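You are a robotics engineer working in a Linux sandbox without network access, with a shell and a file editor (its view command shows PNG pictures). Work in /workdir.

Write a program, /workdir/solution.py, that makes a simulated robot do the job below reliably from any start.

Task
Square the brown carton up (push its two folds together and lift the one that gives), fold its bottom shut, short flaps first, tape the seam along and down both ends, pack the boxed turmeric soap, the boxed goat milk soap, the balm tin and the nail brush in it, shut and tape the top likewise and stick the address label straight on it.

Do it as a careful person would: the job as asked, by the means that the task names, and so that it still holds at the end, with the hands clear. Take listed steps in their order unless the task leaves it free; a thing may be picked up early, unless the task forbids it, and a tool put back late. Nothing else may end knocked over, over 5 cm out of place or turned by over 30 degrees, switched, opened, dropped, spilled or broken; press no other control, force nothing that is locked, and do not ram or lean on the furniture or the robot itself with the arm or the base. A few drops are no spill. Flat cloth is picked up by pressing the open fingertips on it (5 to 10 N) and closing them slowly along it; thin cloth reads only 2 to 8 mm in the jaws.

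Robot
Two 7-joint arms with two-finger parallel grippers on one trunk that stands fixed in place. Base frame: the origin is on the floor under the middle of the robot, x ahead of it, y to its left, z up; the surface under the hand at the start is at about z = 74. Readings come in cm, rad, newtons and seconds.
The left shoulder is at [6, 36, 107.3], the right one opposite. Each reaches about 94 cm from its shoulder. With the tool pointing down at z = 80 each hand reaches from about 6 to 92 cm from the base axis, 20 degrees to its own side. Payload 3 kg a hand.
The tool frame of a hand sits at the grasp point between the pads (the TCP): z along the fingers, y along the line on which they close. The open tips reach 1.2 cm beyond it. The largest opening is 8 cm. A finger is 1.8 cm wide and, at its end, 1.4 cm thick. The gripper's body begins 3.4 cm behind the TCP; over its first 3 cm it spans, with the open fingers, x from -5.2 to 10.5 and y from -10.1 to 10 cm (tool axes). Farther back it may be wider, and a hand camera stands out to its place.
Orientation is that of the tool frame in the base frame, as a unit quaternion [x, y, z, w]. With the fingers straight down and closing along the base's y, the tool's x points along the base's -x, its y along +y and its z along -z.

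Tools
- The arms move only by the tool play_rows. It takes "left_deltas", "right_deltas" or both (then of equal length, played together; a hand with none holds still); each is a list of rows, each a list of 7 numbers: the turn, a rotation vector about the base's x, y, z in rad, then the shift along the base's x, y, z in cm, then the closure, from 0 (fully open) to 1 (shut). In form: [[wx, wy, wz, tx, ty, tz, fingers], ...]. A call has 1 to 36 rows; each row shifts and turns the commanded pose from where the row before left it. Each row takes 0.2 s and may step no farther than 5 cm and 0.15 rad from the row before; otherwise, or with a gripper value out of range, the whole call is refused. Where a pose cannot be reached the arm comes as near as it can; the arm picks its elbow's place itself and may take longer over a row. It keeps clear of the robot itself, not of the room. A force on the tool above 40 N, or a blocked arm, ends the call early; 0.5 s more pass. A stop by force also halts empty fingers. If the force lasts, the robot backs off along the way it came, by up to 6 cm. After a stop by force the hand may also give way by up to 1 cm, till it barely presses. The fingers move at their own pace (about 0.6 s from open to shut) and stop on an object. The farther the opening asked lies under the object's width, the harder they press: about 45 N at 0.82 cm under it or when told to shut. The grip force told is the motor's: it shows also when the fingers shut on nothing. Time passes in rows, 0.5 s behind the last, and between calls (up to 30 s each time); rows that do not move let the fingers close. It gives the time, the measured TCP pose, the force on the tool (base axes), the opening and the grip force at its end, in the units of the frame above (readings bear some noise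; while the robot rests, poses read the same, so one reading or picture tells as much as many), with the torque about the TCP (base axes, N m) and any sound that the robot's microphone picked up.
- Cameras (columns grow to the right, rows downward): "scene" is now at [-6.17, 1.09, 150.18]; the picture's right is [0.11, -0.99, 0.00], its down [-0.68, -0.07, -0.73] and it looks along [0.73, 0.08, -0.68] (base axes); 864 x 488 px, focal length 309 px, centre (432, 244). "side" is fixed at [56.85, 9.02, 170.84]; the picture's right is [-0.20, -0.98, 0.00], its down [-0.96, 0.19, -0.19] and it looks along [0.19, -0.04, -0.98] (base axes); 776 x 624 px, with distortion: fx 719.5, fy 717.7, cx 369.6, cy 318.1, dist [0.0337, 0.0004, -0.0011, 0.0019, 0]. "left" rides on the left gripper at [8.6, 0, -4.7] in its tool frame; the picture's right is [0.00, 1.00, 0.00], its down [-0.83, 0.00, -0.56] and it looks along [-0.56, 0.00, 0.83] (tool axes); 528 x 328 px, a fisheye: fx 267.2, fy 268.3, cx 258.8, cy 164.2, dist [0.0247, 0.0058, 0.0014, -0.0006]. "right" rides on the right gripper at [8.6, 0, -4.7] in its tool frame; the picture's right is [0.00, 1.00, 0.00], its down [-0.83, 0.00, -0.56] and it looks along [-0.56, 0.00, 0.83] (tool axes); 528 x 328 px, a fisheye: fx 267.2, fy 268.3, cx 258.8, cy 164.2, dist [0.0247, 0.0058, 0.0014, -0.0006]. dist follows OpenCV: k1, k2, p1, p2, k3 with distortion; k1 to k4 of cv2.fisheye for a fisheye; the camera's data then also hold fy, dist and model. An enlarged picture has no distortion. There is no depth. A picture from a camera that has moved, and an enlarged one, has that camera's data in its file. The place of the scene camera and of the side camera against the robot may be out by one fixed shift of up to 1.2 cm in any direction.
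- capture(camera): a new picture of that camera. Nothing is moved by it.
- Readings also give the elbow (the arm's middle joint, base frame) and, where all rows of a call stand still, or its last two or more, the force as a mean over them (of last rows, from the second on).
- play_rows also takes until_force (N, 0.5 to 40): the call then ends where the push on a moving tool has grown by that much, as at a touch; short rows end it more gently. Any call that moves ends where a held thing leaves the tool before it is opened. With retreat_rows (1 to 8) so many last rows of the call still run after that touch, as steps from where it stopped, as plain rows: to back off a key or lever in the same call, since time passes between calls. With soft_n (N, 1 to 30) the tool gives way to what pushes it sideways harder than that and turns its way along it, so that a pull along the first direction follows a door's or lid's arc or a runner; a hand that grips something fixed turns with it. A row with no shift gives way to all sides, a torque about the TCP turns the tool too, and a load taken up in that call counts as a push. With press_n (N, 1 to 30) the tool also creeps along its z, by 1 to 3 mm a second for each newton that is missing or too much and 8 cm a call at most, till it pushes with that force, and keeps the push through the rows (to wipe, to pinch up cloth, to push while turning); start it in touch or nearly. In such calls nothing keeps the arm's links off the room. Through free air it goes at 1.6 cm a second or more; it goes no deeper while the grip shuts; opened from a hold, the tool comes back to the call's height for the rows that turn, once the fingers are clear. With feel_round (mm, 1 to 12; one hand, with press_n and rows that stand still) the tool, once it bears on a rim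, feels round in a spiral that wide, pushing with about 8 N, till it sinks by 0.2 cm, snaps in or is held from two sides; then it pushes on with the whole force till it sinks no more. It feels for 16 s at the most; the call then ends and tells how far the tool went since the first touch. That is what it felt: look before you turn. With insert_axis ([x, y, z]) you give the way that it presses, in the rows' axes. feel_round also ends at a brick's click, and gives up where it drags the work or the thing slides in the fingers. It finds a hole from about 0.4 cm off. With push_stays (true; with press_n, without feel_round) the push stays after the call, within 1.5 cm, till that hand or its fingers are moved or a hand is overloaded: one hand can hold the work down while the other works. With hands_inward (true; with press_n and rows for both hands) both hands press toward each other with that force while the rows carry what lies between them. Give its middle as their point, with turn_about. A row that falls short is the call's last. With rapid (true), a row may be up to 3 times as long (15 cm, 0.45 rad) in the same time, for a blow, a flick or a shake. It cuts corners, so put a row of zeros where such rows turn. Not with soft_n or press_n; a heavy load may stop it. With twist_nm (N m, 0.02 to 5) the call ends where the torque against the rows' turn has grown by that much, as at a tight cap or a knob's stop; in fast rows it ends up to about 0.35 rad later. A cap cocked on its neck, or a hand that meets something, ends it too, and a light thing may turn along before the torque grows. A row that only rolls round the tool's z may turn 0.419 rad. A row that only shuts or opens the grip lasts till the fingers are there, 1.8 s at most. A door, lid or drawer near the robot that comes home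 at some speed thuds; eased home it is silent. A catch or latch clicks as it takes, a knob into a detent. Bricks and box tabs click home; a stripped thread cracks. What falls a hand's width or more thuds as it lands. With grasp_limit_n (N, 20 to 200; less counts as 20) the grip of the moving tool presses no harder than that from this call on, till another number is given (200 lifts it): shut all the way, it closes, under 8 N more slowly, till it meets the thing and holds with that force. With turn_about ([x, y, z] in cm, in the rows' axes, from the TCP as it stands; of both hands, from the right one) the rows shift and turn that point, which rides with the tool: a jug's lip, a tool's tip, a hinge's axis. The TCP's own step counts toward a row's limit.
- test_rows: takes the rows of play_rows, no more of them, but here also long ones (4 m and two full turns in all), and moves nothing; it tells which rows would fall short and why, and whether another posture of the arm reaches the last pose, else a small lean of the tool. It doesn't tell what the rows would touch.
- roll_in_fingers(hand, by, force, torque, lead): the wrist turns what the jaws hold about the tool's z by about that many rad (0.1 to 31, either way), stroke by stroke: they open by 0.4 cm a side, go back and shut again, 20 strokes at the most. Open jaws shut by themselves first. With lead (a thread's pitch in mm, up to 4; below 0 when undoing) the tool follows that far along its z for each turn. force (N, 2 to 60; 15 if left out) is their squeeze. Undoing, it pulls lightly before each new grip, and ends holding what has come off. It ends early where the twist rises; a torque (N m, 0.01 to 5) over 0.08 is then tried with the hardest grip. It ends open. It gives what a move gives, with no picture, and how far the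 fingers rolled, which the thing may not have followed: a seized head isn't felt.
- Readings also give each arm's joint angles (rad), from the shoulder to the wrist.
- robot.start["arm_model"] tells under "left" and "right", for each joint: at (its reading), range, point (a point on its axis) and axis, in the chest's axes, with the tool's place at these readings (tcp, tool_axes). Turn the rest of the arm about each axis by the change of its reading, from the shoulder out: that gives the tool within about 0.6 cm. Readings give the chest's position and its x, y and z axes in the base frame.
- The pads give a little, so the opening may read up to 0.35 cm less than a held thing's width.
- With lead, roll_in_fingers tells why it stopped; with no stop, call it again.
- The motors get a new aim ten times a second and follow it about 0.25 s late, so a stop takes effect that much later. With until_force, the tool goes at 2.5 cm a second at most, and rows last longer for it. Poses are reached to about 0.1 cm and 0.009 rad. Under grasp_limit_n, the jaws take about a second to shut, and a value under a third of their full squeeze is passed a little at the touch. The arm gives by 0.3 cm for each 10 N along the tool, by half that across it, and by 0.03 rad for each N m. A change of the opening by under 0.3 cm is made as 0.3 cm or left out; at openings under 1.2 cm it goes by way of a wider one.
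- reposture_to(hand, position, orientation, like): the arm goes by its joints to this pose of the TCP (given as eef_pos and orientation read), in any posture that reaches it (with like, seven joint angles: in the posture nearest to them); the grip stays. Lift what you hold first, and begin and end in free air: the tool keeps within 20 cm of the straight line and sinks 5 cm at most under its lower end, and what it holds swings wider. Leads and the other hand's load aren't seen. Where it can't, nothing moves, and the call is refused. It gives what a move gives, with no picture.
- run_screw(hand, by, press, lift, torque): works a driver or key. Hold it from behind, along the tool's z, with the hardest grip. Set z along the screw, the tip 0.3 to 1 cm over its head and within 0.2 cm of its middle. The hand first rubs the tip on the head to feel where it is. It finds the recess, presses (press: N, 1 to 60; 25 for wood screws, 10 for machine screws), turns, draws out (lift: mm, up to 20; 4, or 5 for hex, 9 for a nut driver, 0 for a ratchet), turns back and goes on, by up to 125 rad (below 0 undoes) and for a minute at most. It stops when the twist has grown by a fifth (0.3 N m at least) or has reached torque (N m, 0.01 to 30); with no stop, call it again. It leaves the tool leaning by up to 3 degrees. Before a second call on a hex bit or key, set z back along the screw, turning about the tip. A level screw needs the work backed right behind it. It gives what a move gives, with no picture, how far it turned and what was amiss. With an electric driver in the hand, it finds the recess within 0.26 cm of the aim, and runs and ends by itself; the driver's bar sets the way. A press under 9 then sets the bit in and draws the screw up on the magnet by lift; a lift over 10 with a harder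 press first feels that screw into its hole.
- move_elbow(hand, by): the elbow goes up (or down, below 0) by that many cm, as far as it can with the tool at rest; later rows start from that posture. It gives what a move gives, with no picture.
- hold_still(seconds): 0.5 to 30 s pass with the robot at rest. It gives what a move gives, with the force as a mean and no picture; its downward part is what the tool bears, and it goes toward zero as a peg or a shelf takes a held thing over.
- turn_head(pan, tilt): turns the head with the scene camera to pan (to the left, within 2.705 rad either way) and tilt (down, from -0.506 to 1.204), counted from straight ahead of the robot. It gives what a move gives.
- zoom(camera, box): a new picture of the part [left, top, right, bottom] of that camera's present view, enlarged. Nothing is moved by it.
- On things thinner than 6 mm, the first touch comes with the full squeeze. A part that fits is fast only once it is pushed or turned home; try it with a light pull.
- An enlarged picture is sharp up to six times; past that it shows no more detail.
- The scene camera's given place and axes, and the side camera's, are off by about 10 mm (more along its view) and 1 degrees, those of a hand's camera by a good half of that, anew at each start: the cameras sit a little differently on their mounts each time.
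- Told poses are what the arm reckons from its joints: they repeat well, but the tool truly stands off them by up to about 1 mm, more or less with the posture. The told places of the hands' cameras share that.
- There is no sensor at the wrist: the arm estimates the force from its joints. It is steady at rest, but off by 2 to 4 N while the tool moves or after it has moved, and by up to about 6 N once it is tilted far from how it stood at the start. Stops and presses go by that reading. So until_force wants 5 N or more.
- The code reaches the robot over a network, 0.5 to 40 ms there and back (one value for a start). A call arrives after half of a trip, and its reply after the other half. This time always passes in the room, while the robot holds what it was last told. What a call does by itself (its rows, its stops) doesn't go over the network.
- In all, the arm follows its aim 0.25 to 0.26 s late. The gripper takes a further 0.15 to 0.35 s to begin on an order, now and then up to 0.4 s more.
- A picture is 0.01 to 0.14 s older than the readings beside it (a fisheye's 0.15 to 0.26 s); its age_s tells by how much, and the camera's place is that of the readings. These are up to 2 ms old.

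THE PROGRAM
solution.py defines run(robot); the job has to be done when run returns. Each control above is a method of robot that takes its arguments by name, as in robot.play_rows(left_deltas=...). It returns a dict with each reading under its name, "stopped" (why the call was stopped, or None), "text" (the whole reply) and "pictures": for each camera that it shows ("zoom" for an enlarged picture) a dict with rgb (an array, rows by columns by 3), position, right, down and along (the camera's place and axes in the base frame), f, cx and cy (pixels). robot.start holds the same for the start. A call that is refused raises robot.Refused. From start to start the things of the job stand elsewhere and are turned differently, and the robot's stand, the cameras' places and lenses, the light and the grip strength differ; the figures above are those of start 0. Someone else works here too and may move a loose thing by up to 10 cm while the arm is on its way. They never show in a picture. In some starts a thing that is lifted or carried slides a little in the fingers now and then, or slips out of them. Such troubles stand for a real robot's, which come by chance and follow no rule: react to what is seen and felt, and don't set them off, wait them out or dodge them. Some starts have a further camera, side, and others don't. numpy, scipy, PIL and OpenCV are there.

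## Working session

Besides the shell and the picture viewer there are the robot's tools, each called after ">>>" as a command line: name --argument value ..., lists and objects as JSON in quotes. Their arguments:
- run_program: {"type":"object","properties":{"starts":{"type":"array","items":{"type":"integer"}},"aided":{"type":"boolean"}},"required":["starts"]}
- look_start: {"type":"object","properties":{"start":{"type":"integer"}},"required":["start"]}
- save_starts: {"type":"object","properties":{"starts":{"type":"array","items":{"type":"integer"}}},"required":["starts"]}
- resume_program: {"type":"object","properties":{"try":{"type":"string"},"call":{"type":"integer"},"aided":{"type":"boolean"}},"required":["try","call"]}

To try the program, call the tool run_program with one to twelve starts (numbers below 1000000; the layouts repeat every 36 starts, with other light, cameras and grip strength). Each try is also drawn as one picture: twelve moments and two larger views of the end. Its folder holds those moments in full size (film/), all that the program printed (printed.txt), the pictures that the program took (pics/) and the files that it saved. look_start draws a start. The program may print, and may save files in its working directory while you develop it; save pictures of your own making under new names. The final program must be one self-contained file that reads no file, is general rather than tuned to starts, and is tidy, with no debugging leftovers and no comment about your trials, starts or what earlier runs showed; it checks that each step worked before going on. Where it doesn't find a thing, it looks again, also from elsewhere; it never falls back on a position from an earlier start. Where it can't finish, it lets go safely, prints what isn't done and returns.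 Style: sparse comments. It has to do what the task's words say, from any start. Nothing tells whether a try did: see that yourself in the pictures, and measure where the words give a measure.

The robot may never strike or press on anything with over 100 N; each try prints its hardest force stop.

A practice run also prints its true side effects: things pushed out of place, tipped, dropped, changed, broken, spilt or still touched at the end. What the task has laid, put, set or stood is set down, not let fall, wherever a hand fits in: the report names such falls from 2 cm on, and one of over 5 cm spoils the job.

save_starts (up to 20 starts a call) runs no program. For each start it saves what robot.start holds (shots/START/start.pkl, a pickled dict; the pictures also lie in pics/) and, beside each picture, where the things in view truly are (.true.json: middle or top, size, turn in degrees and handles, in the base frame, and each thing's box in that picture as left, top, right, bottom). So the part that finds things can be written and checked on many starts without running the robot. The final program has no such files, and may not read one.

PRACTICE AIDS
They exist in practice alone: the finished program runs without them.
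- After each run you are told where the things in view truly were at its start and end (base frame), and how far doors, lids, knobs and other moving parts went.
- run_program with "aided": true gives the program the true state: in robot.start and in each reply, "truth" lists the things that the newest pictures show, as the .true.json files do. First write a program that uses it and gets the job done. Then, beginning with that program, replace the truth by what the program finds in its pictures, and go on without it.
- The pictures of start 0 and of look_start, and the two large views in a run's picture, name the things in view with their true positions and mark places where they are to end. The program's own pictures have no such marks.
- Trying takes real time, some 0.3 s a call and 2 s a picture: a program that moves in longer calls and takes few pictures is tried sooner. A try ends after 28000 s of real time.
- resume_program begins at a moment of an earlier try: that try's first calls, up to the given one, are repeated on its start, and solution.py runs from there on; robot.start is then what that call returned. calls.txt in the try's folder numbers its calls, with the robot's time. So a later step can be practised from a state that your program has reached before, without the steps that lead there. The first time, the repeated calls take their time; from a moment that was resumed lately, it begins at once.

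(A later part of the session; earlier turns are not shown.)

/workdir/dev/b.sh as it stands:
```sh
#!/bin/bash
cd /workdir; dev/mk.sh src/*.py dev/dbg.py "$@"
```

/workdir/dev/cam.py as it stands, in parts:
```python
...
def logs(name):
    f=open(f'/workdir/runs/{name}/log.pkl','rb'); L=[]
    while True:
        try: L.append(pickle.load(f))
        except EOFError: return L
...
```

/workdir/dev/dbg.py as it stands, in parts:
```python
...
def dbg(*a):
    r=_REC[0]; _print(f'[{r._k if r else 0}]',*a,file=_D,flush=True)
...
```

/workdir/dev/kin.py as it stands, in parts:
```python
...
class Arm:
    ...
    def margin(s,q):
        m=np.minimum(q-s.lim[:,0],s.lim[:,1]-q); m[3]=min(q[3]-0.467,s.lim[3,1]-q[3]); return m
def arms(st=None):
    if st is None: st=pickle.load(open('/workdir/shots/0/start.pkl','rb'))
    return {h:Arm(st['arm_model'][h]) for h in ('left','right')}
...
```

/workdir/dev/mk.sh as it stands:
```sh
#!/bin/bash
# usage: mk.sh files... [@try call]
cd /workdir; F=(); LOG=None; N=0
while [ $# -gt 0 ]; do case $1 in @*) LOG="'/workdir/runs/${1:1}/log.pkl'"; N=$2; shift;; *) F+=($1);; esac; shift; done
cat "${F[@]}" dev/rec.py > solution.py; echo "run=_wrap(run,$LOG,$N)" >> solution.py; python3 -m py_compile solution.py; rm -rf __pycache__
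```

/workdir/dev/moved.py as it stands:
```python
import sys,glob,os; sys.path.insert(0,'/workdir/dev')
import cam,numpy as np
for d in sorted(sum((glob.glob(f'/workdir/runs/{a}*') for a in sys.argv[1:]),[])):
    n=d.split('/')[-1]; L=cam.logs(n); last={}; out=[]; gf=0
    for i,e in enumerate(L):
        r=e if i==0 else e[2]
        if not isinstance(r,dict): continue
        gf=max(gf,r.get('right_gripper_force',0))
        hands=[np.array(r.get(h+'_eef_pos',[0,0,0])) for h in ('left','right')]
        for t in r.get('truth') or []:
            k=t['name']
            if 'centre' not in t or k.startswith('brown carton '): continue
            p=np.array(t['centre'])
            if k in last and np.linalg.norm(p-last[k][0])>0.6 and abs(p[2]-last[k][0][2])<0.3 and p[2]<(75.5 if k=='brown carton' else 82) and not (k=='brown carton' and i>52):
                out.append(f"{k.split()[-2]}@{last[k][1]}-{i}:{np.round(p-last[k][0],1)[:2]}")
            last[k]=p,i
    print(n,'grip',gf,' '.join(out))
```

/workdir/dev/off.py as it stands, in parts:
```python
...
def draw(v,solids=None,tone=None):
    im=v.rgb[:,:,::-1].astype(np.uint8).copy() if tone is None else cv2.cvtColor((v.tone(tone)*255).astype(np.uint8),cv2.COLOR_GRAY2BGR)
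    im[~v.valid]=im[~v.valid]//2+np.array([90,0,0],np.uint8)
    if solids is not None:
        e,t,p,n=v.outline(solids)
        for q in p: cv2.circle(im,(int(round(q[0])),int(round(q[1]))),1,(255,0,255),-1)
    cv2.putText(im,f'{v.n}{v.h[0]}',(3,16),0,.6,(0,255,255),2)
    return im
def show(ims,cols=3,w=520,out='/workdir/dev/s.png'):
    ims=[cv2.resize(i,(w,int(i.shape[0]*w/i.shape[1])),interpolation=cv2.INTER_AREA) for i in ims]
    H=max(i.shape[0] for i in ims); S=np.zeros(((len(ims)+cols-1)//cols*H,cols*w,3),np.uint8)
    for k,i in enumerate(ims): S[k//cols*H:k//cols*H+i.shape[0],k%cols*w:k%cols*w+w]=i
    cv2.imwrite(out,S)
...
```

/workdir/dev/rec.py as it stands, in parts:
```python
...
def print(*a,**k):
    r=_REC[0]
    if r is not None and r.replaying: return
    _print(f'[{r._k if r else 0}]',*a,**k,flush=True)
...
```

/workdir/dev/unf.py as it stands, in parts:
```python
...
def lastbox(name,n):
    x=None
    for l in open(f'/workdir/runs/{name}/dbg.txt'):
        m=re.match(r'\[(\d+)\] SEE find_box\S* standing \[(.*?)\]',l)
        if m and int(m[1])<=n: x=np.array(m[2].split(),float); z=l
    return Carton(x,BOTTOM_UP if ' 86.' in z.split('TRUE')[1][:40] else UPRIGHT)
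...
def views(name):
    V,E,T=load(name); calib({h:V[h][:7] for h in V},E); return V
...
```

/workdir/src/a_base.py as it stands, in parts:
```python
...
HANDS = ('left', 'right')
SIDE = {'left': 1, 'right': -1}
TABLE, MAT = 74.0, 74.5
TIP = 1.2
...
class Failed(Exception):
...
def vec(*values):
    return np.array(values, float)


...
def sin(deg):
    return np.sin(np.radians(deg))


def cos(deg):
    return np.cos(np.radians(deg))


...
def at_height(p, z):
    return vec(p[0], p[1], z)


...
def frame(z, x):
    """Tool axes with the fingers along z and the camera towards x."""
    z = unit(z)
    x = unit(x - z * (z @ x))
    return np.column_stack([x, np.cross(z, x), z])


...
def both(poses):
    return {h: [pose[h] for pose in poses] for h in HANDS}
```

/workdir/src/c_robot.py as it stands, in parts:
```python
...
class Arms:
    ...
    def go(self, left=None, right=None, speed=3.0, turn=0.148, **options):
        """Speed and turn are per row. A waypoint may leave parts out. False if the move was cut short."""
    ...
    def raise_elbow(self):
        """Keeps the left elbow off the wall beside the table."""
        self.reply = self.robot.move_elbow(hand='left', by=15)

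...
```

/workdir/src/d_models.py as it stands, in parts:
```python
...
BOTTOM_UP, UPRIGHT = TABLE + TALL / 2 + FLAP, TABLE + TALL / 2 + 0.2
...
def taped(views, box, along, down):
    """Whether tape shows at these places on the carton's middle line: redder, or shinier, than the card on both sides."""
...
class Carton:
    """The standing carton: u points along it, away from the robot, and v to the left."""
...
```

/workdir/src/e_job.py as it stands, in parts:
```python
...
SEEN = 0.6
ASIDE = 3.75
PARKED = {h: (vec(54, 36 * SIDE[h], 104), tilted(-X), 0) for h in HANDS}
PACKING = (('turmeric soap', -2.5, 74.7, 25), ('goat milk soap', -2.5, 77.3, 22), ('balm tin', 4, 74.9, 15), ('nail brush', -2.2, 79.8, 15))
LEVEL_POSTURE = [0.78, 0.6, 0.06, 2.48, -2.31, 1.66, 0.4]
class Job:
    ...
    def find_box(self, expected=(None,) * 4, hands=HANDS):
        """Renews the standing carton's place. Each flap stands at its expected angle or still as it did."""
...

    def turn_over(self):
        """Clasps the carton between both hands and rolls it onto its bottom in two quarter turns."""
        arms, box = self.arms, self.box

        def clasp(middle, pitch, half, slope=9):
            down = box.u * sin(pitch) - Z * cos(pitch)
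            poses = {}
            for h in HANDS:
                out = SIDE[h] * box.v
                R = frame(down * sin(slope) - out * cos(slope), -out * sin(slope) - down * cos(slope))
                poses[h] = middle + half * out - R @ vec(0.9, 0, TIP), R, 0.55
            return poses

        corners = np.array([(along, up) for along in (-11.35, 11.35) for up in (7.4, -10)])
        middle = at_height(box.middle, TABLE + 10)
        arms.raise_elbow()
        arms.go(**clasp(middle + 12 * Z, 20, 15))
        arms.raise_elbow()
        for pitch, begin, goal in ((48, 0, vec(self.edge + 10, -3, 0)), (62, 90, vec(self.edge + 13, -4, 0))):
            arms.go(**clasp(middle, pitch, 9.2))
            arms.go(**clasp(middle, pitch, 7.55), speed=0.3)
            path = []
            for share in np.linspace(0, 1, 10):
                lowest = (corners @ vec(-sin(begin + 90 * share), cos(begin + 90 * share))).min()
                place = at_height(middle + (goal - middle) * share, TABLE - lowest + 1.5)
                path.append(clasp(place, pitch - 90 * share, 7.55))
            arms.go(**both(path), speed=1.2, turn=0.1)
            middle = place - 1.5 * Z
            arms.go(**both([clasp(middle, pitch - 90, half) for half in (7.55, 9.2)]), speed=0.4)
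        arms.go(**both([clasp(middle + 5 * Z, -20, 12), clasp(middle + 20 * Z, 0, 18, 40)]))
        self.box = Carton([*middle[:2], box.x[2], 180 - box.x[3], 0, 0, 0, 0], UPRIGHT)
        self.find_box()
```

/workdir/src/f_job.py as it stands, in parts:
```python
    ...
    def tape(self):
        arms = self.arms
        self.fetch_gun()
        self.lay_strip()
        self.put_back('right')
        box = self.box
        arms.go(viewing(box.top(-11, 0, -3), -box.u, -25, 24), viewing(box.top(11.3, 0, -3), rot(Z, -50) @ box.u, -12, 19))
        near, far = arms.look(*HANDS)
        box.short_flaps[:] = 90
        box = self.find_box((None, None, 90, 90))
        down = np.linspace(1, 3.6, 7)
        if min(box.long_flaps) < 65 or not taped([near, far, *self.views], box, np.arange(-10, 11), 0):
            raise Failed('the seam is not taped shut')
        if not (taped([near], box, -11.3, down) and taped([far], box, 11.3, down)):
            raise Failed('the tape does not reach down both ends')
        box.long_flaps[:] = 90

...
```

```bash
cd /workdir && python3 - <<'E'
import sys; sys.path.insert(0,'dev')
import cam,kin,numpy as np
np.set_printoptions(precision=2,suppress=True,linewidth=200)
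A=kin.arms()
print(A['left'].lim.T, A['right'].lim.T)
L=cam.logs('072_start40')
for i in list(range(263,274)):
    r=L[i][2]
    for h in ('left','right'):
        q=np.array(r[h+'_joint angles']); P=A[h].fk(q)[2]
        print(i,h[0],q,'j6',P[5].round(1),'j7',P[6].round(1),'marg',A[h].margin(q).min().round(2))
E
```

```text
[[-2.86 -1.73 -2.86  0.1  -2.86 -0.58 -3.65]
 [ 2.86  1.73  2.86  3.04  2.86  3.12  2.08]] [[-2.86 -1.73 -2.86  0.1  -2.86 -0.58 -3.65]
 [ 2.86  1.73  2.86  3.04  2.86  3.12  2.08]]
263 l [-0.13  1.02  0.36  1.45  1.19  1.36  0.01] j6 [67.8 28.1 94.7] j7 [71.7 17.1 87.2] marg 0.71
263 r [-0.2   0.62  0.3   2.16  1.92  1.15 -0.46] j6 [ 52.5 -31.8  96.5] j7 [ 58.7 -24.   87. ] marg 0.88
264 l [-0.12  1.07  0.37  1.42  1.19  1.33 -0.11] j6 [67.5 27.  92.4] j7 [71.4 16.  84.9] marg 0.66
264 r [-0.17  0.69  0.29  2.12  1.95  1.15 -0.59] j6 [ 53.1 -31.   94.2] j7 [ 59.1 -23.   84.6] marg 0.91
265 l [-0.11  1.06  0.38  1.44  1.2   1.31 -0.11] j6 [67.1 25.8 92.4] j7 [71.  14.9 84.8] marg 0.66
265 r [-0.15  0.7   0.3   2.1   1.97  1.13 -0.59] j6 [ 53.4 -29.7  94.1] j7 [ 59.4 -21.7  84.4] marg 0.89
266 l [-0.02  0.99  0.24  1.42  1.13  1.54  1.49] j6 [68.1 26.5 95.3] j7 [69.7 15.1 87.7] marg 0.58
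266 r [-0.24  0.64  0.38  2.13  1.7   1.16  1.1 ] j6 [ 53.2 -30.2  96.8] j7 [ 58.2 -21.4  87.4] marg 0.91
267 l [-0.03  1.03  0.23  1.39  1.12  1.56  1.48] j6 [68.5 27.7 93.9] j7 [70.  16.3 86.2] marg 0.6
267 r [-0.25  0.67  0.36  2.13  1.68  1.17  1.08] j6 [ 52.9 -31.5  95.4] j7 [ 57.8 -22.7  85.9] marg 0.9
268 l [-0.09  1.    0.3   1.48  1.15  1.45  0.81] j6 [67.1 27.8 93.8] j7 [69.5 16.6 86.1] marg 0.72
268 r [-0.24  0.65  0.36  2.16  1.79  1.16  0.37] j6 [ 52.1 -31.2  95.4] j7 [ 57.3 -22.6  85.9] marg 0.87
269 l [-0.15  0.99  0.37  1.54  1.18  1.37  0.13] j6 [65.9 27.7 93.8] j7 [69.1 16.6 86.1] marg 0.74
269 r [-0.22  0.64  0.34  2.2   1.92  1.16 -0.33] j6 [ 51.1 -30.7  95.3] j7 [ 56.7 -22.3  85.8] marg 0.84
270 l [-0.17  0.98  0.41  1.58  1.23  1.32 -0.42] j6 [65.1 27.7 93.5] j7 [68.8 16.8 85.9] marg 0.74
270 r [-0.18  0.63  0.32  2.22  2.02  1.19 -0.89] j6 [ 50.4 -30.4  95. ] j7 [ 56.3 -22.2  85.6] marg 0.82
271 l [-0.16  0.98  0.41  1.59  1.24  1.29 -0.41] j6 [64.7 26.5 93.5] j7 [68.4 15.5 85.9] marg 0.75
271 r [-0.17  0.64  0.33  2.2   2.04  1.17 -0.89] j6 [ 50.8 -29.3  95. ] j7 [ 56.8 -21.   85.7] marg 0.82
272 l [-0.01  1.16  0.27  1.22  1.1   1.5   1.29] j6 [70.1 25.6 91.4] j7 [72.4 14.2 83.8] marg 0.57
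272 r [-0.23  0.78  0.35  2.    1.69  1.11  0.84] j6 [ 55.7 -30.8  93.1] j7 [ 60.9 -22.4  83.4] marg 0.95
273 l [-0.02  1.14  0.27  1.26  1.1   1.49  1.27] j6 [69.7 25.8 91.6] j7 [72.  14.5 84. ] marg 0.59
273 r [-0.22  0.81  0.35  1.98  1.68  1.12  0.82] j6 [ 55.8 -31.   91.8] j7 [ 60.9 -22.4  82.1] marg 0.92
```

```bash
cd /workdir && python3 - <<'E'
import re
p='src/e_job.py'; s=open(p).read()
old=s[s.index("    def turn_over(self):"):]
new='''    def turn_over(self):
        """Clasps the carton between both hands and rolls it onto its bottom in two quarter turns."""
        arms, box = self.arms, self.box
        if box.height == UPRIGHT:
            return

        def clasp(middle, pitch, half, slope):
            down = box.u * sin(pitch) - Z * cos(pitch)
            poses = {}
            for h in HANDS:
                out = SIDE[h] * box.v
                R = frame(down * sin(slope) - out * cos(slope), -out * sin(slope) - down * cos(slope))
                poses[h] = middle + half * out - R @ vec(0.9, 0, TIP), R, 0.55
            return poses

        corners = np.array([(along, up) for along in (-11.35, 11.35) for up in (7.4, -10)])
        middle = at_height(box.middle, TABLE + 10)
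        arms.raise_elbow()
        arms.go(**clasp(middle + 12 * Z, 20, 15, 9))
        arms.raise_elbow()
        for pitch, slope, begin, goal in ((48, 9, 0, vec(self.edge + 10, -3, 0)), (68, 20, 90, vec(self.edge + 13, -4, 0))):
            arms.go(**clasp(middle, pitch, 9.2, slope))
            arms.go(**clasp(middle, pitch, 7.55, slope), speed=0.3)
            path = []
            for share in np.linspace(0, 1, 10):
                lowest = (corners @ vec(-sin(begin + 90 * share), cos(begin + 90 * share))).min()
                place = at_height(middle + (goal - middle) * share, TABLE - lowest + 1.5)
                path.append(clasp(place, pitch - 90 * share, 7.55, slope))
            arms.go(**both(path), speed=1.2, turn=0.1)
            middle = place - 1.5 * Z
            if begin:
                self.box = Carton([*middle[:2], box.x[2], 180 - box.x[3], 0, 0, 0, 0], UPRIGHT)
            arms.go(**both([clasp(middle, pitch - 90, half, slope) for half in (7.55, 9.2)]), speed=0.4)
        arms.go(**both([clasp(middle + 5 * Z, -15, 12, 20), clasp(middle + 20 * Z, 0, 18, 40)]))
        unturned = Carton([*self.find_box().x[:4], 90, 90, 90, 90], BOTTOM_UP)
        if taped(self.views, unturned, SEAM, 0):
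            self.box = unturned
            raise Failed('the carton does not turn over')
'''
s=s.replace(old,new).replace("ASIDE = 3.75\n","ASIDE = 3.75\nSEAM = np.arange(-10, 11)\n")
open(p,'w').write(s)
p='src/f_job.py'; s=open(p).read()
s=s.replace("box, np.arange(-10, 11), 0)","box, SEAM, 0)")
open(p,'w').write(s)
E
cat > dev/t.py <<'E'
import sys; sys.path.insert(0,'/workdir/dev')
from unf import *
for s in (40,41,42,43,46,48,49,50):
    name=f'072_start{s}'; V=views(name)
    n=[int(l[1:l.index(']')]) for l in open(f'/workdir/runs/{name}/dbg.txt') if 'DONE turn_over' in l][0]
    b=lastbox(name,n); vs=[[v for v in V[h] if v.n<=n][-1] for h in HANDS]
    print(s,taped(vs,Carton(b.x,BOTTOM_UP),np.arange(-10,11),0))
E
python3 dev/t.py; python3 dev/moved.py 04 05 06 2>&1 | grep -vE "grip [0-9.]+ *$" | sed -e 's/brown@[0-9-]*:\[[^]]*\]//g' | grep -vE "grip [0-9.]+ *$" | cut -c1-200 | head -40
```

```text
40 False
41 False
42 False
43 False
46 False
48 False
49 False
50 False
052_start26 grip 0.6 turmeric@7-8:[ 3.6 -0.3] milk@7-8:[ 3.5 -0.3] balm@7-8:[ 3.4 -0.3] turmeric@14-15:[ 0.6 -0.1] milk@14-15:[ 0.6 -0.2] balm@14-15:[ 0.6 -0.2] turmeric@24-25:[ 0.5 -0.3] milk@27-28:[
055_start26 grip 30.5 turmeric@87-88:[0.5 0.6] milk@87-88:[0.5 0.7] balm@87-88:[0.3 0.8]
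056_start26 grip 40.7 turmeric@58-59:[-0.3 -1.2] milk@71-72:[-0.4 -1.1]
058_start26 grip 0.1  address@11-12:[-0.8  0.3]  address@13-14:[-0.9  0.4]  address@15-16:[-0.9  0.3]  address@17-18:[-1.9  0.7] 
065_start21 grip 28.8  turmeric@230-231:[-0.4 -1.1] milk@249-250:[-0.4 -1.1] turmeric@354-355:[-1.2  2.6] milk@354-355:[-1.2  2.6] balm@354-355:[0.8 1.6] nail@354-355:[-0.8  2.3]
066_start8 grip 37.9  turmeric@243-244:[-0.3 -1.1] milk@262-263:[-0.4 -1.2]
067_start8 grip 37.9  turmeric@243-244:[-0.3 -1.1] milk@262-263:[-0.4 -1.2]
```

```bash
cd /workdir && cat > dev/t.py <<'E'
import sys; sys.path.insert(0,'/workdir/dev')
from unf import *
ims=[]
for s in (40,48,41,42,43,46,49,50):
    name=f'072_start{s}'; V=views(name)
    n=[int(l[1:l.index(']')]) for l in open(f'/workdir/runs/{name}/dbg.txt') if 'DONE turn_over' in l][0]
    b=lastbox(name,n); vs=[[v for v in V[h] if v.n<=n][-1] for h in HANDS]
    print(s,''.join('#' if taped(vs,Carton(b.x,BOTTOM_UP),[a],0) else '.' for a in range(-10,11)))
    if s in (40,41): ims+=[draw(v) for v in vs]
show(ims,2,500)
E
python3 dev/t.py
```

```text
40 ####..............###
48 ###..............####
41 ...#.................
42 ...##...............#
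43 ...#................#
46 ...#................#
49 ...#...............#.
50 ...##############...#
```

View /workdir/dev/s.png

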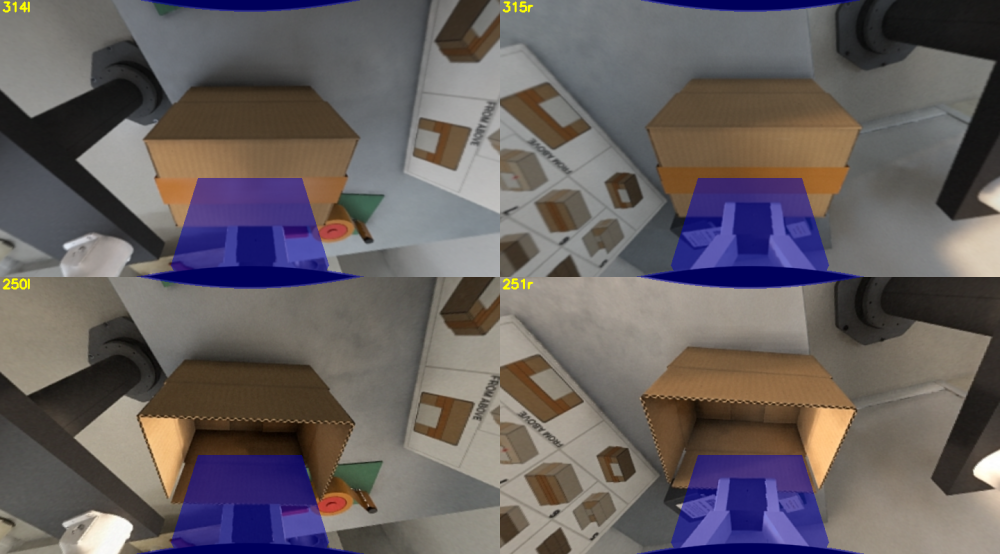

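```bash
cd /workdir && python3 - <<'E'
p='src/e_job.py'; s=open(p).read()
s=s.replace("SEAM = np.arange(-10, 11)\n","").replace("unturned, SEAM, 0)","unturned, (-10, -9, -8, 8, 9, 10), 0)")
open(p,'w').write(s)
p='src/f_job.py'; s=open(p).read()
s=s.replace("box, SEAM, 0)","box, np.arange(-10, 11), 0)")
open(p,'w').write(s)
E
dev/b.sh; nproc; python3 - <<'E'
import sys; sys.path.insert(0,'/workdir/dev')
import cam,numpy as np
L=cam.logs('072_start42'); last=None
for i,(n,kw,r) in enumerate(L[1:],1):
    for t in r.get('truth') or []:
        if t['name']=='balm tin':
            k=(tuple(t['centre']),t.get('tilt'))
            if k!=last and i>330: print(i,k,r.get('left_eef_pos'),r.get('left_width'))
            last=k
E
```

```text
2
338 ((71.3, 23.8, 79.8), 0) [71.6, 23.83, 80.92] 5.26
339 ((71.3, 23.8, 94.2), 0) [71.58, 23.87, 95.31] 5.26
340 ((68.9, 12.3, 94.2), 3) [69.21, 12.62, 95.34] 5.26
341 ((66.3, -1.3, 94.2), 0) [66.39, -0.89, 95.34] 5.26
342 ((66.3, -1.2, 94.2), 0) [66.39, -0.86, 95.35] 5.26
345 ((66.2, -1.5, 87.7), 0) [66.33, -1.06, 88.86] 5.26
346 ((66.3, -1.5, 76.9), 35) [66.46, -1.02, 78.08] 5.26
347 ((66.2, -1.5, 76.9), 35) [66.34, -1.07, 78.03] 7.49
389 ((66.3, -1.4, 76.9), 35) [63.37, 18.3, 99.93] 0.0
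400 ((66.2, -1.4, 76.9), 35) [52.27, -1.32, 93.29] 7.99
410 ((66.2, -1.5, 76.8), 35) [65.7, 4.4, 89.46] 4.82
439 ((66.2, -1.5, 76.8), 34) [61.98, -4.63, 85.49] 7.85
464 ((66.2, -1.6, 76.8), 34) [66.6, 0.03, 85.41] 3.96
470 ((66.3, -1.6, 76.8), 34) [66.65, 0.02, 85.41] 3.96
475 ((66.3, -1.4, 76.8), 34) [66.88, 1.22, 88.44] 4.0
516 ((66.2, -1.5, 76.8), 34) [61.23, -0.49, 87.45] 0.04
519 ((66.3, -1.4, 76.8), 34) [61.93, -0.7, 88.08] 2.05
522 ((66.3, -1.5, 76.8), 34) [54.17, 30.17, 102.24] 7.99
```

>>> run_program --starts '[76,81,51,52,53,54,55,56,58,59,60,61]' --aided true

```text
start 76: the program ran to its end; ended at 889 s after 543 calls; force stops 0; side effects: none; picture: runs/073_start76/film.png
truly, at the start (base frame, cm): brown carton middle [71.7, 3.8, 74.2], turned -102.0 degrees; boxed turmeric soap middle [63.0, 23.6, 75.8], turned -87.0 degrees; brown carton inside top [67.6, 4.7, 81.8], turned -102.0 degrees; boxed goat milk soap middle [62.9, 35.6, 75.8], turned -82.0 degrees; balm tin middle [73.0, 23.2, 75.8], turned -89.0 degrees; nail brush middle [73.3, 35.2, 75.9], turned -95.0 degrees; address label middle [85.6, 22.8, 81.5], turned -84.0 degrees; brown carton back bottom flap middle [60.1, -9.0, 75.1], turned to 0.0 degrees (shut 90.0, open 0.0); brown carton right bottom flap middle [59.7, -12.5, 74.4], turned to -0.0 degrees (shut 90.0, open 0.0); goods mat middle [68.1, 29.6, 74.2], turned -89.0 degrees; brown carton back wall middle [68.5, -10.8, 75.1], turned to 178.0 degrees (shut 90.0, open 0.0); brown carton front bottom flap middle [63.3, 5.7, 74.2], turned to 0.0 degrees (shut 90.0, open 0.0); brown carton left bottom flap middle [64.4, 9.0, 74.8], turned to 0.0 degrees (shut 90.0, open 0.0); brown carton back top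 flap middle [77.0, -12.6, 75.1], turned to 0.0 degrees (shut 90.0, open 0.0); brown carton left wall middle [72.5, 7.3, 74.8], turned to 2.0 degrees (shut 90.0, open 0.0); brown carton front top flap middle [80.1, 2.0, 74.2], turned to 0.0 degrees (shut 90.0, open 0.0)
truly, at the end (base frame, cm): brown carton middle [71.4, 2.0, 79.0], turned -16.0 degrees; boxed turmeric soap middle [69.2, -7.7, 75.7], turned 75.0 degrees; brown carton inside top [69.3, -5.4, 74.8], turned -16.0 degrees; boxed goat milk soap middle [68.4, -8.8, 78.3], turned -106.0 degrees; balm tin middle [70.6, -1.8, 77.0], turned -13.0 degrees; nail brush middle [68.8, -7.5, 81.0], turned 75.0 degrees; address label middle [69.9, -1.9, 84.0], turned -106.0 degrees; brown carton front top flap middle [70.4, -1.7, 83.8], turned to 90.4 degrees (shut 90.0, open 0.0); brown carton back top flap middle [68.4, -9.2, 83.8], turned to 90.2 degrees (shut 90.0, open 0.0); brown carton left top flap middle [62.3, -3.4, 83.3], turned to 92.1 degrees (shut 90.0, open 0.0); brown carton right top flap middle [76.5, -7.5, 83.3], turned to 91.3 degrees (shut 90.0, open 0.0); brown carton back wall middle [67.3, -12.9, 79.0], turned to 90.5 degrees (shut 90.0, open 0.0); brown carton left wall middle [58.6, -2.4, 79.0], turned to 89.5 degrees (shut 90.0, open 0.0); brown carton right wall middle [80.1, -8.5, 79.0], turned to 89.5 degrees (shut 90.0, open 0.0); brown carton front bottom flap middle [70.4, -1.7, 74.2], turned to 90.0 degrees (shut 90.0, open 0.0); brown carton back bottom flap middle [68.4, -9.2, 74.2], turned to 90.0 degrees (shut 90.0, open 0.0)
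truly, parts that move: brown carton back bottom flap turns from 90 (shut) to 0 (open) degrees: 0 at the start, -1.9 to 90.5 on the way, 90 at the end; brown carton right bottom flap turns from 90 (shut) to 0 (open) degrees: -0 at the start, -0 to 156.4 on the way, 89.8 at the end; brown carton back wall turns from 90 (shut) to 0 (open) degrees: 178 at the start, 45.3 to 178 on the way, 90.5 at the end; brown carton front bottom flap turns from 90 (shut) to 0 (open) degrees: 0 at the start, 0 to 90.5 on the way, 90 at the end; brown carton left bottom flap turns from 90 (shut) to 0 (open) degrees: 0 at the start, 0 to 159.2 on the way, 90.5 at the end; brown carton back top flap turns from 90 (shut) to 0 (open) degrees: 0 at the start, -97.1 to 90.3 on the way, 90.2 at the end; brown carton left wall turns from 90 (shut) to 0 (open) degrees: 2 at the start, 2 to 134.7 on the way, 89.5 at the end; brown carton front top flap turns from 90 (shut) to 0 (open) degrees: 0 at the start, -97.7 to 90.5 on the way, 90.4 at the end
[543] The carton is packed, taped and labelled.

start 81: the program ran to its end; ended at 893 s after 570 calls; force stops 0; side effects: none; picture: runs/073_start81/film.png
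truly, at the start (base frame, cm): brown carton middle [72.2, 2.5, 74.2], turned -93.0 degrees; boxed turmeric soap middle [62.4, 22.2, 75.8], turned -84.0 degrees; brown carton inside top [67.9, 2.8, 81.8], turned -93.0 degrees; boxed goat milk soap middle [61.6, 34.1, 75.8], turned -79.0 degrees; balm tin middle [72.4, 22.3, 75.8], turned -86.0 degrees; nail brush middle [72.0, 34.3, 75.9], turned -92.0 degrees; address label middle [85.9, 26.1, 81.5], turned -126.0 degrees; brown carton back bottom flap middle [62.7, -12.0, 75.1], turned to 0.0 degrees (shut 90.0, open 0.0); brown carton front bottom flap middle [63.5, 3.0, 74.2], turned to 0.0 degrees (shut 90.0, open 0.0); brown carton back wall middle [71.4, -12.4, 75.1], turned to 178.0 degrees (shut 90.0, open 0.0); brown carton left bottom flap middle [64.1, 6.5, 74.8], turned to 0.0 degrees (shut 90.0, open 0.0); brown carton right bottom flap middle [62.9, -15.5, 74.4], turned to -0.0 degrees (shut 90.0, open 0.0); brown carton left wall middle [72.3, 6.0, 74.8], turned to 2.0 degrees (shut 90.0, open 0.0); brown carton back top flap middle [80.0, -12.9, 75.1], turned to 0.0 degrees (shut 90.0, open 0.0); brown carton front top flap middle [80.8, 2.1, 74.2], turned to 0.0 degrees (shut 90.0, open 0.0); brown carton left top flap middle [80.6, 5.6, 74.8], turned to 0.0 degrees (shut 90.0, open 0.0)
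truly, at the end (base frame, cm): brown carton middle [63.7, 3.6, 79.0], turned -17.0 degrees; boxed turmeric soap middle [60.4, -6.7, 75.7], turned 74.0 degrees; brown carton inside top [61.4, -3.8, 74.8], turned -17.0 degrees; boxed goat milk soap middle [60.3, -7.1, 78.3], turned -107.0 degrees; balm tin middle [62.4, 0.2, 75.7], turned -13.0 degrees; nail brush middle [60.7, -5.9, 81.0], turned 73.0 degrees; address label middle [58.9, 11.2, 74.0], turned -112.0 degrees; brown carton front top flap middle [62.6, -0.1, 83.8], turned to 90.5 degrees (shut 90.0, open 0.0); brown carton left top flap middle [54.4, -1.6, 83.2], turned to 93.7 degrees (shut 90.0, open 0.0); brown carton back top flap middle [60.4, -7.5, 83.8], turned to 90.5 degrees (shut 90.0, open 0.0); brown carton right top flap middle [68.5, -5.9, 83.2], turned to 93.4 degrees (shut 90.0, open 0.0); brown carton left wall middle [50.8, -0.6, 79.0], turned to 89.6 degrees (shut 90.0, open 0.0); brown carton back wall middle [59.3, -11.2, 79.0], turned to 90.4 degrees (shut 90.0, open 0.0); brown carton left bottom flap middle [54.4, -1.6, 74.6], turned to 90.7 degrees (shut 90.0, open 0.0); brown carton front bottom flap middle [62.6, -0.1, 74.2], turned to 90.2 degrees (shut 90.0, open 0.0); brown carton back bottom flap middle [60.4, -7.5, 74.2], turned to 90.2 degrees (shut 90.0, open 0.0)
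truly, parts that move: brown carton back bottom flap turns from 90 (shut) to 0 (open) degrees: 0 at the start, -1.9 to 90.6 on the way, 90.2 at the end; brown carton front bottom flap turns from 90 (shut) to 0 (open) degrees: 0 at the start, 0 to 90.6 on the way, 90.2 at the end; brown carton back wall turns from 90 (shut) to 0 (open) degrees: 178 at the start, 45 to 178 on the way, 90.4 at the end; brown carton left bottom flap turns from 90 (shut) to 0 (open) degrees: 0 at the start, 0 to 159.4 on the way, 90.7 at the end; brown carton right bottom flap turns from 90 (shut) to 0 (open) degrees: -0 at the start, -0.2 to 160.1 on the way, 91.1 at the end; brown carton left wall turns from 90 (shut) to 0 (open) degrees: 2 at the start, 2 to 135 on the way, 89.6 at the end; brown carton back top flap turns from 90 (shut) to 0 (open) degrees: 0 at the start, -97.9 to 90.5 on the way, 90.5 at the end; brown carton front top flap turns from 90 (shut) to 0 (open) degrees: 0 at the start, -97.8 to 90.6 on the way, 90.5 at the end
[570] Stopped: the label cannot be seen. Not done: stick the label on; check the label.

start 51: the program ran to its end; ended at 646 s after 420 calls; force stops 0; side effects: order carton on the floor; order turmeric on the floor; order brush on the floor; order milk was dropped, not set down; order brush was dropped, not set down; picture: runs/073_start51/film.png
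truly, at the start (base frame, cm): brown carton middle [70.9, 2.3, 74.2], turned -94.0 degrees; boxed turmeric soap middle [63.8, 21.7, 75.8], turned -88.0 degrees; brown carton inside top [66.7, 2.6, 81.8], turned -94.0 degrees; boxed goat milk soap middle [63.9, 33.7, 75.8], turned -83.0 degrees; balm tin middle [73.8, 21.1, 75.8], turned -90.0 degrees; nail brush middle [74.3, 33.1, 75.9], turned -96.0 degrees; address label middle [88.0, 26.1, 81.5], turned -118.0 degrees; brown carton back bottom flap middle [61.2, -12.0, 75.1], turned to 0.0 degrees (shut 90.0, open 0.0); brown carton front bottom flap middle [62.3, 3.0, 74.2], turned to 0.0 degrees (shut 90.0, open 0.0); brown carton right bottom flap middle [61.4, -15.5, 74.4], turned to -0.0 degrees (shut 90.0, open 0.0); brown carton left bottom flap middle [63.0, 6.4, 74.8], turned to 0.0 degrees (shut 90.0, open 0.0); brown carton back wall middle [69.8, -12.6, 75.1], turned to 178.0 degrees (shut 90.0, open 0.0); brown carton left wall middle [71.2, 5.8, 74.8], turned to 2.0 degrees (shut 90.0, open 0.0); goods mat middle [69.1, 27.7, 74.2], turned -90.0 degrees; brown carton back top flap middle [78.5, -13.2, 75.1], turned to 0.0 degrees (shut 90.0, open 0.0); brown carton front top flap middle [79.6, 1.7, 74.2], turned to 0.0 degrees (shut 90.0, open 0.0)
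truly, at the end (base frame, cm): boxed turmeric soap middle [31.4, 2.6, 1.3], turned -105.0 degrees; boxed goat milk soap middle [19.8, 3.5, 5.9], turned -123.0 degrees; balm tin middle [54.8, 4.1, 75.3], turned -49.0 degrees; nail brush middle [34.7, -9.6, 1.8], turned -91.0 degrees; address label middle [88.0, 26.1, 81.5], turned -118.0 degrees; goods mat middle [69.1, 27.7, 74.2], turned -90.0 degrees
truly, parts that move: brown carton back bottom flap turns from 90 (shut) to 0 (open) degrees: 0 at the start, -1.9 to 90.5 on the way, 90.4 at the end; brown carton front bottom flap turns from 90 (shut) to 0 (open) degrees: 0 at the start, 0 to 90.5 on the way, 90.4 at the end; brown carton right bottom flap turns from 90 (shut) to 0 (open) degrees: -0 at the start, -0 to 158.9 on the way, 91 at the end; brown carton left bottom flap turns from 90 (shut) to 0 (open) degrees: 0 at the start, 0 to 157.5 on the way, 91.3 at the end; brown carton back wall turns from 90 (shut) to 0 (open) degrees: 178 at the start, 45 to 178 on the way, 90.8 at the end; brown carton left wall turns from 90 (shut) to 0 (open) degrees: 2 at the start, 2 to 135 on the way, 89.2 at the end; brown carton back top flap turns from 90 (shut) to 0 (open) degrees: 0 at the start, -96.3 to 1.4 on the way, -54.9 at the end; brown carton front top flap turns from 90 (shut) to 0 (open) degrees: 0 at the start, -98.5 to 1.8 on the way, -56.2 at the end
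[420] Stopped: the carton cannot be seen. Not done: pack the goods; fold the top's short flaps; fold the top's long flaps; tape the top; stick the label on; check the label.

start 52: the program ran to its end; ended at 850 s after 537 calls; force stops 3, the hardest at 46 N; side effects: none; picture: runs/073_start52/film.png
truly, at the start (base frame, cm): brown carton middle [71.1, 1.3, 74.2], turned -78.0 degrees; boxed turmeric soap middle [61.0, 23.5, 75.8], turned -89.0 degrees; brown carton inside top [67.0, 0.5, 81.8], turned -78.0 degrees; boxed goat milk soap middle [61.3, 35.5, 75.8], turned -84.0 degrees; balm tin middle [71.0, 22.7, 75.8], turned -91.0 degrees; nail brush middle [71.7, 34.7, 75.9], turned -97.0 degrees; address label middle [87.3, 24.5, 81.5], turned -100.0 degrees; brown carton back bottom flap middle [65.7, -15.1, 75.1], turned to 0.0 degrees (shut 90.0, open 0.0); brown carton back wall middle [74.2, -13.3, 75.1], turned to 178.0 degrees (shut 90.0, open 0.0); brown carton back top flap middle [82.6, -11.6, 75.1], turned to 0.0 degrees (shut 90.0, open 0.0); brown carton front bottom flap middle [62.7, -0.4, 74.2], turned to 0.0 degrees (shut 90.0, open 0.0); brown carton left bottom flap middle [62.4, 3.1, 74.8], turned to 0.0 degrees (shut 90.0, open 0.0); brown carton left wall middle [70.4, 4.8, 74.8], turned to 2.0 degrees (shut 90.0, open 0.0); brown carton front top flap middle [79.6, 3.1, 74.2], turned to 0.0 degrees (shut 90.0, open 0.0); red tape gun middle [73.6, -40.1, 77.4], turned 21.0 degrees; brown carton left top flap middle [78.5, 6.5, 74.8], turned to 0.0 degrees (shut 90.0, open 0.0)
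truly, at the end (base frame, cm): brown carton middle [73.6, 2.2, 79.0], turned -15.0 degrees; boxed turmeric soap middle [71.2, -7.8, 75.7], turned -105.0 degrees; brown carton inside top [71.7, -5.2, 74.8], turned -15.0 degrees; boxed goat milk soap middle [70.7, -8.6, 78.3], turned -105.0 degrees; balm tin middle [72.8, -1.2, 75.7], turned -16.0 degrees; nail brush middle [71.1, -6.8, 81.0], turned 75.0 degrees; address label middle [87.3, 24.5, 81.5], turned -100.0 degrees; brown carton back top flap middle [69.6, -13.4, 87.5], turned to -11.8 degrees (shut 90.0, open 0.0); brown carton front top flap middle [73.9, 3.0, 87.5], turned to -12.3 degrees (shut 90.0, open 0.0); brown carton left top flap middle [63.0, -2.9, 86.5], turned to 34.8 degrees (shut 90.0, open 0.0); brown carton right top flap middle [80.4, -7.5, 86.5], turned to 35.1 degrees (shut 90.0, open 0.0); brown carton back wall middle [69.8, -12.7, 79.0], turned to 90.2 degrees (shut 90.0, open 0.0); brown carton left wall middle [60.9, -2.4, 79.0], turned to 89.8 degrees (shut 90.0, open 0.0); brown carton back bottom flap middle [70.7, -9.0, 74.2], turned to 90.2 degrees (shut 90.0, open 0.0); brown carton right wall middle [82.5, -8.1, 79.0], turned to 89.8 degrees (shut 90.0, open 0.0); brown carton front bottom flap middle [72.7, -1.5, 74.2], turned to 90.2 degrees (shut 90.0, open 0.0)
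truly, parts that move: brown carton back bottom flap turns from 90 (shut) to 0 (open) degrees: 0 at the start, -1.9 to 90.5 on the way, 90.2 at the end; brown carton back wall turns from 90 (shut) to 0 (open) degrees: 178 at the start, 45.6 to 178 on the way, 90.2 at the end; brown carton back top flap turns from 90 (shut) to 0 (open) degrees: 0 at the start, -95.3 to 3.1 on the way, -11.8 at the end; brown carton front bottom flap turns from 90 (shut) to 0 (open) degrees: 0 at the start, 0 to 90.5 on the way, 90.2 at the end; brown carton left bottom flap turns from 90 (shut) to 0 (open) degrees: 0 at the start, 0 to 158.4 on the way, 89.9 at the end; brown carton left wall turns from 90 (shut) to 0 (open) degrees: 2 at the start, 2 to 134.4 on the way, 89.8 at the end; brown carton front top flap turns from 90 (shut) to 0 (open) degrees: 0 at the start, -97.6 to 3.1 on the way, -12.3 at the end; brown carton left top flap turns from 90 (shut) to 0 (open) degrees: 0 at the start, 0 to 68 on the way, 34.8 at the end
[537] Stopped: a hand met something in its way. Not done: fold the top's long flaps; tape the top; stick the label on; check the label.

start 53: the program ran to its end; ended at 878 s after 541 calls; force stops 0; side effects: none; picture: runs/073_start53/film.png
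truly, at the start (base frame, cm): brown carton middle [67.8, -0.1, 74.2], turned -89.0 degrees; boxed turmeric soap middle [63.2, 24.2, 75.8], turned -92.0 degrees; brown carton inside top [63.6, -0.2, 81.9], turned -89.0 degrees; boxed goat milk soap middle [64.2, 36.2, 75.8], turned -87.0 degrees; balm tin middle [73.2, 22.9, 75.8], turned -95.0 degrees; nail brush middle [74.5, 34.9, 75.9], turned -101.0 degrees; address label middle [86.1, 24.0, 81.5], turned -90.0 degrees; brown carton back wall middle [68.2, -15.1, 75.1], turned to 178.0 degrees (shut 90.0, open 0.0); brown carton back bottom flap middle [59.5, -15.3, 75.1], turned to 0.0 degrees (shut 90.0, open 0.0); brown carton back top flap middle [76.8, -14.9, 75.1], turned to 0.0 degrees (shut 90.0, open 0.0); brown carton front bottom flap middle [59.2, -0.3, 74.2], turned to 0.0 degrees (shut 90.0, open 0.0); brown carton left wall middle [67.7, 3.4, 74.8], turned to 2.0 degrees (shut 90.0, open 0.0); brown carton front top flap middle [76.5, 0.1, 74.2], turned to 0.1 degrees (shut 90.0, open 0.0); brown carton left bottom flap middle [59.5, 3.2, 74.9], turned to 0.0 degrees (shut 90.0, open 0.0); brown carton left top flap middle [76.0, 3.6, 74.8], turned to 0.0 degrees (shut 90.0, open 0.0); red tape gun middle [72.3, -36.5, 77.4], turned -2.0 degrees
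truly, at the end (base frame, cm): brown carton middle [65.8, 3.2, 79.0], turned -15.0 degrees; boxed turmeric soap middle [63.2, -7.1, 75.7], turned -104.0 degrees; brown carton inside top [63.9, -4.2, 74.8], turned -15.0 degrees; boxed goat milk soap middle [63.2, -7.6, 78.3], turned -105.0 degrees; balm tin middle [65.1, -0.6, 75.7], turned -20.0 degrees; nail brush middle [63.4, -6.3, 81.0], turned -106.0 degrees; address label middle [64.6, -0.7, 84.0], turned -104.0 degrees; brown carton back top flap middle [63.1, -8.0, 83.8], turned to 90.4 degrees (shut 90.0, open 0.0); brown carton front top flap middle [64.9, -0.5, 83.8], turned to 90.4 degrees (shut 90.0, open 0.0); brown carton left top flap middle [56.9, -2.4, 83.3], turned to 92.2 degrees (shut 90.0, open 0.0); brown carton right top flap middle [71.1, -6.1, 83.2], turned to 93.4 degrees (shut 90.0, open 0.0); brown carton back wall middle [62.2, -11.7, 79.0], turned to 90.7 degrees (shut 90.0, open 0.0); brown carton right wall middle [74.8, -7.1, 79.0], turned to 89.3 degrees (shut 90.0, open 0.0); brown carton left wall middle [53.2, -1.4, 79.0], turned to 89.3 degrees (shut 90.0, open 0.0); brown carton back bottom flap middle [63.1, -8.0, 74.2], turned to 90.1 degrees (shut 90.0, open 0.0); brown carton front bottom flap middle [64.9, -0.5, 74.2], turned to 90.1 degrees (shut 90.0, open 0.0)
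truly, parts that move: brown carton back wall turns from 90 (shut) to 0 (open) degrees: 178 at the start, 45 to 178 on the way, 90.7 at the end; brown carton back bottom flap turns from 90 (shut) to 0 (open) degrees: 0 at the start, -1.9 to 90.5 on the way, 90.1 at the end; brown carton back top flap turns from 90 (shut) to 0 (open) degrees: 0 at the start, -99.8 to 90.5 on the way, 90.4 at the end; brown carton front bottom flap turns from 90 (shut) to 0 (open) degrees: 0 at the start, 0 to 90.5 on the way, 90.1 at the end; brown carton left wall turns from 90 (shut) to 0 (open) degrees: 2 at the start, 2 to 135 on the way, 89.3 at the end; brown carton front top flap turns from 90 (shut) to 0 (open) degrees: 0.1 at the start, -96.7 to 90.5 on the way, 90.4 at the end; brown carton left bottom flap turns from 90 (shut) to 0 (open) degrees: 0 at the start, 0 to 159.2 on the way, 90.5 at the end; brown carton left top flap turns from 90 (shut) to 0 (open) degrees: 0 at the start, -20.1 to 155.3 on the way, 92.2 at the end
[541] The carton is packed, taped and labelled.

start 54: the program ran to its end; ended at 882 s after 530 calls; force stops 0; side effects: none; picture: runs/073_start54/film.png
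truly, at the start (base frame, cm): brown carton middle [72.4, 1.0, 74.2], turned -110.0 degrees; boxed turmeric soap middle [62.6, 23.2, 75.8], turned -90.0 degrees; brown carton inside top [68.4, 2.5, 81.8], turned -110.0 degrees; boxed goat milk soap middle [63.2, 35.2, 75.8], turned -85.0 degrees; balm tin middle [72.6, 22.2, 75.8], turned -93.0 degrees; nail brush middle [73.6, 34.2, 75.9], turned -99.0 degrees; address label middle [86.7, 24.6, 81.5], turned -95.0 degrees; brown carton back bottom flap middle [59.1, -10.1, 75.1], turned to 0.0 degrees (shut 90.0, open 0.0); brown carton back wall middle [67.2, -13.0, 75.1], turned to 178.0 degrees (shut 90.0, open 0.0); brown carton right bottom flap middle [58.3, -13.5, 74.4], turned to -0.0 degrees (shut 90.0, open 0.0); brown carton back top flap middle [75.3, -16.0, 75.1], turned to 0.0 degrees (shut 90.0, open 0.0); brown carton front bottom flap middle [64.3, 4.0, 74.2], turned to 0.0 degrees (shut 90.0, open 0.0); brown carton left bottom flap middle [65.9, 7.2, 74.8], turned to 0.0 degrees (shut 90.0, open 0.0); brown carton left wall middle [73.6, 4.3, 74.8], turned to 2.0 degrees (shut 90.0, open 0.0); red tape gun middle [72.4, -39.6, 77.4], turned 3.0 degrees; brown carton front top flap middle [80.5, -2.0, 74.2], turned to 0.0 degrees (shut 90.0, open 0.0)
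truly, at the end (base frame, cm): brown carton middle [68.0, 2.2, 79.0], turned -17.0 degrees; boxed turmeric soap middle [64.6, -7.9, 75.7], turned -106.0 degrees; brown carton inside top [65.7, -5.1, 74.8], turned -17.0 degrees; boxed goat milk soap middle [64.7, -8.5, 78.3], turned -107.0 degrees; balm tin middle [67.0, -1.5, 75.7], turned -20.0 degrees; nail brush middle [65.2, -7.2, 81.0], turned -109.0 degrees; address label middle [66.1, -1.8, 84.0], turned -107.0 degrees; brown carton front top flap middle [66.9, -1.4, 83.8], turned to 90.4 degrees (shut 90.0, open 0.0); brown carton back top flap middle [64.6, -8.8, 83.8], turned to 90.3 degrees (shut 90.0, open 0.0); brown carton left top flap middle [58.7, -2.9, 83.3], turned to 91.3 degrees (shut 90.0, open 0.0); brown carton right top flap middle [72.8, -7.3, 83.3], turned to 91.8 degrees (shut 90.0, open 0.0); brown carton back wall middle [63.5, -12.5, 79.0], turned to 90.2 degrees (shut 90.0, open 0.0); brown carton left wall middle [55.1, -1.8, 79.0], turned to 89.8 degrees (shut 90.0, open 0.0); brown carton right wall middle [76.4, -8.5, 79.0], turned to 89.8 degrees (shut 90.0, open 0.0); brown carton front bottom flap middle [66.9, -1.4, 74.2], turned to 90.1 degrees (shut 90.0, open 0.0); brown carton back bottom flap middle [64.6, -8.8, 74.2], turned to 90.1 degrees (shut 90.0, open 0.0)
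truly, parts that move: brown carton back bottom flap turns from 90 (shut) to 0 (open) degrees: 0 at the start, -1.9 to 90.5 on the way, 90.1 at the end; brown carton back wall turns from 90 (shut) to 0 (open) degrees: 178 at the start, 45.4 to 178 on the way, 90.2 at the end; brown carton right bottom flap turns from 90 (shut) to 0 (open) degrees: -0 at the start, -0.4 to 159.6 on the way, 90.6 at the end; brown carton back top flap turns from 90 (shut) to 0 (open) degrees: 0 at the start, -95.7 to 90.4 on the way, 90.3 at the end; brown carton front bottom flap turns from 90 (shut) to 0 (open) degrees: 0 at the start, 0 to 90.6 on the way, 90.1 at the end; brown carton left bottom flap turns from 90 (shut) to 0 (open) degrees: 0 at the start, 0 to 156.1 on the way, 89.8 at the end; brown carton left wall turns from 90 (shut) to 0 (open) degrees: 2 at the start, 2 to 134.6 on the way, 89.8 at the end; brown carton front top flap turns from 90 (shut) to 0 (open) degrees: 0 at the start, -95.7 to 90.4 on the way, 90.4 at the end
[530] The carton is packed, taped and labelled.

start 55: the program ran to its end; ended at 755 s after 473 calls; force stops 3, the hardest at 48 N; side effects: none; picture: runs/073_start55/film.png
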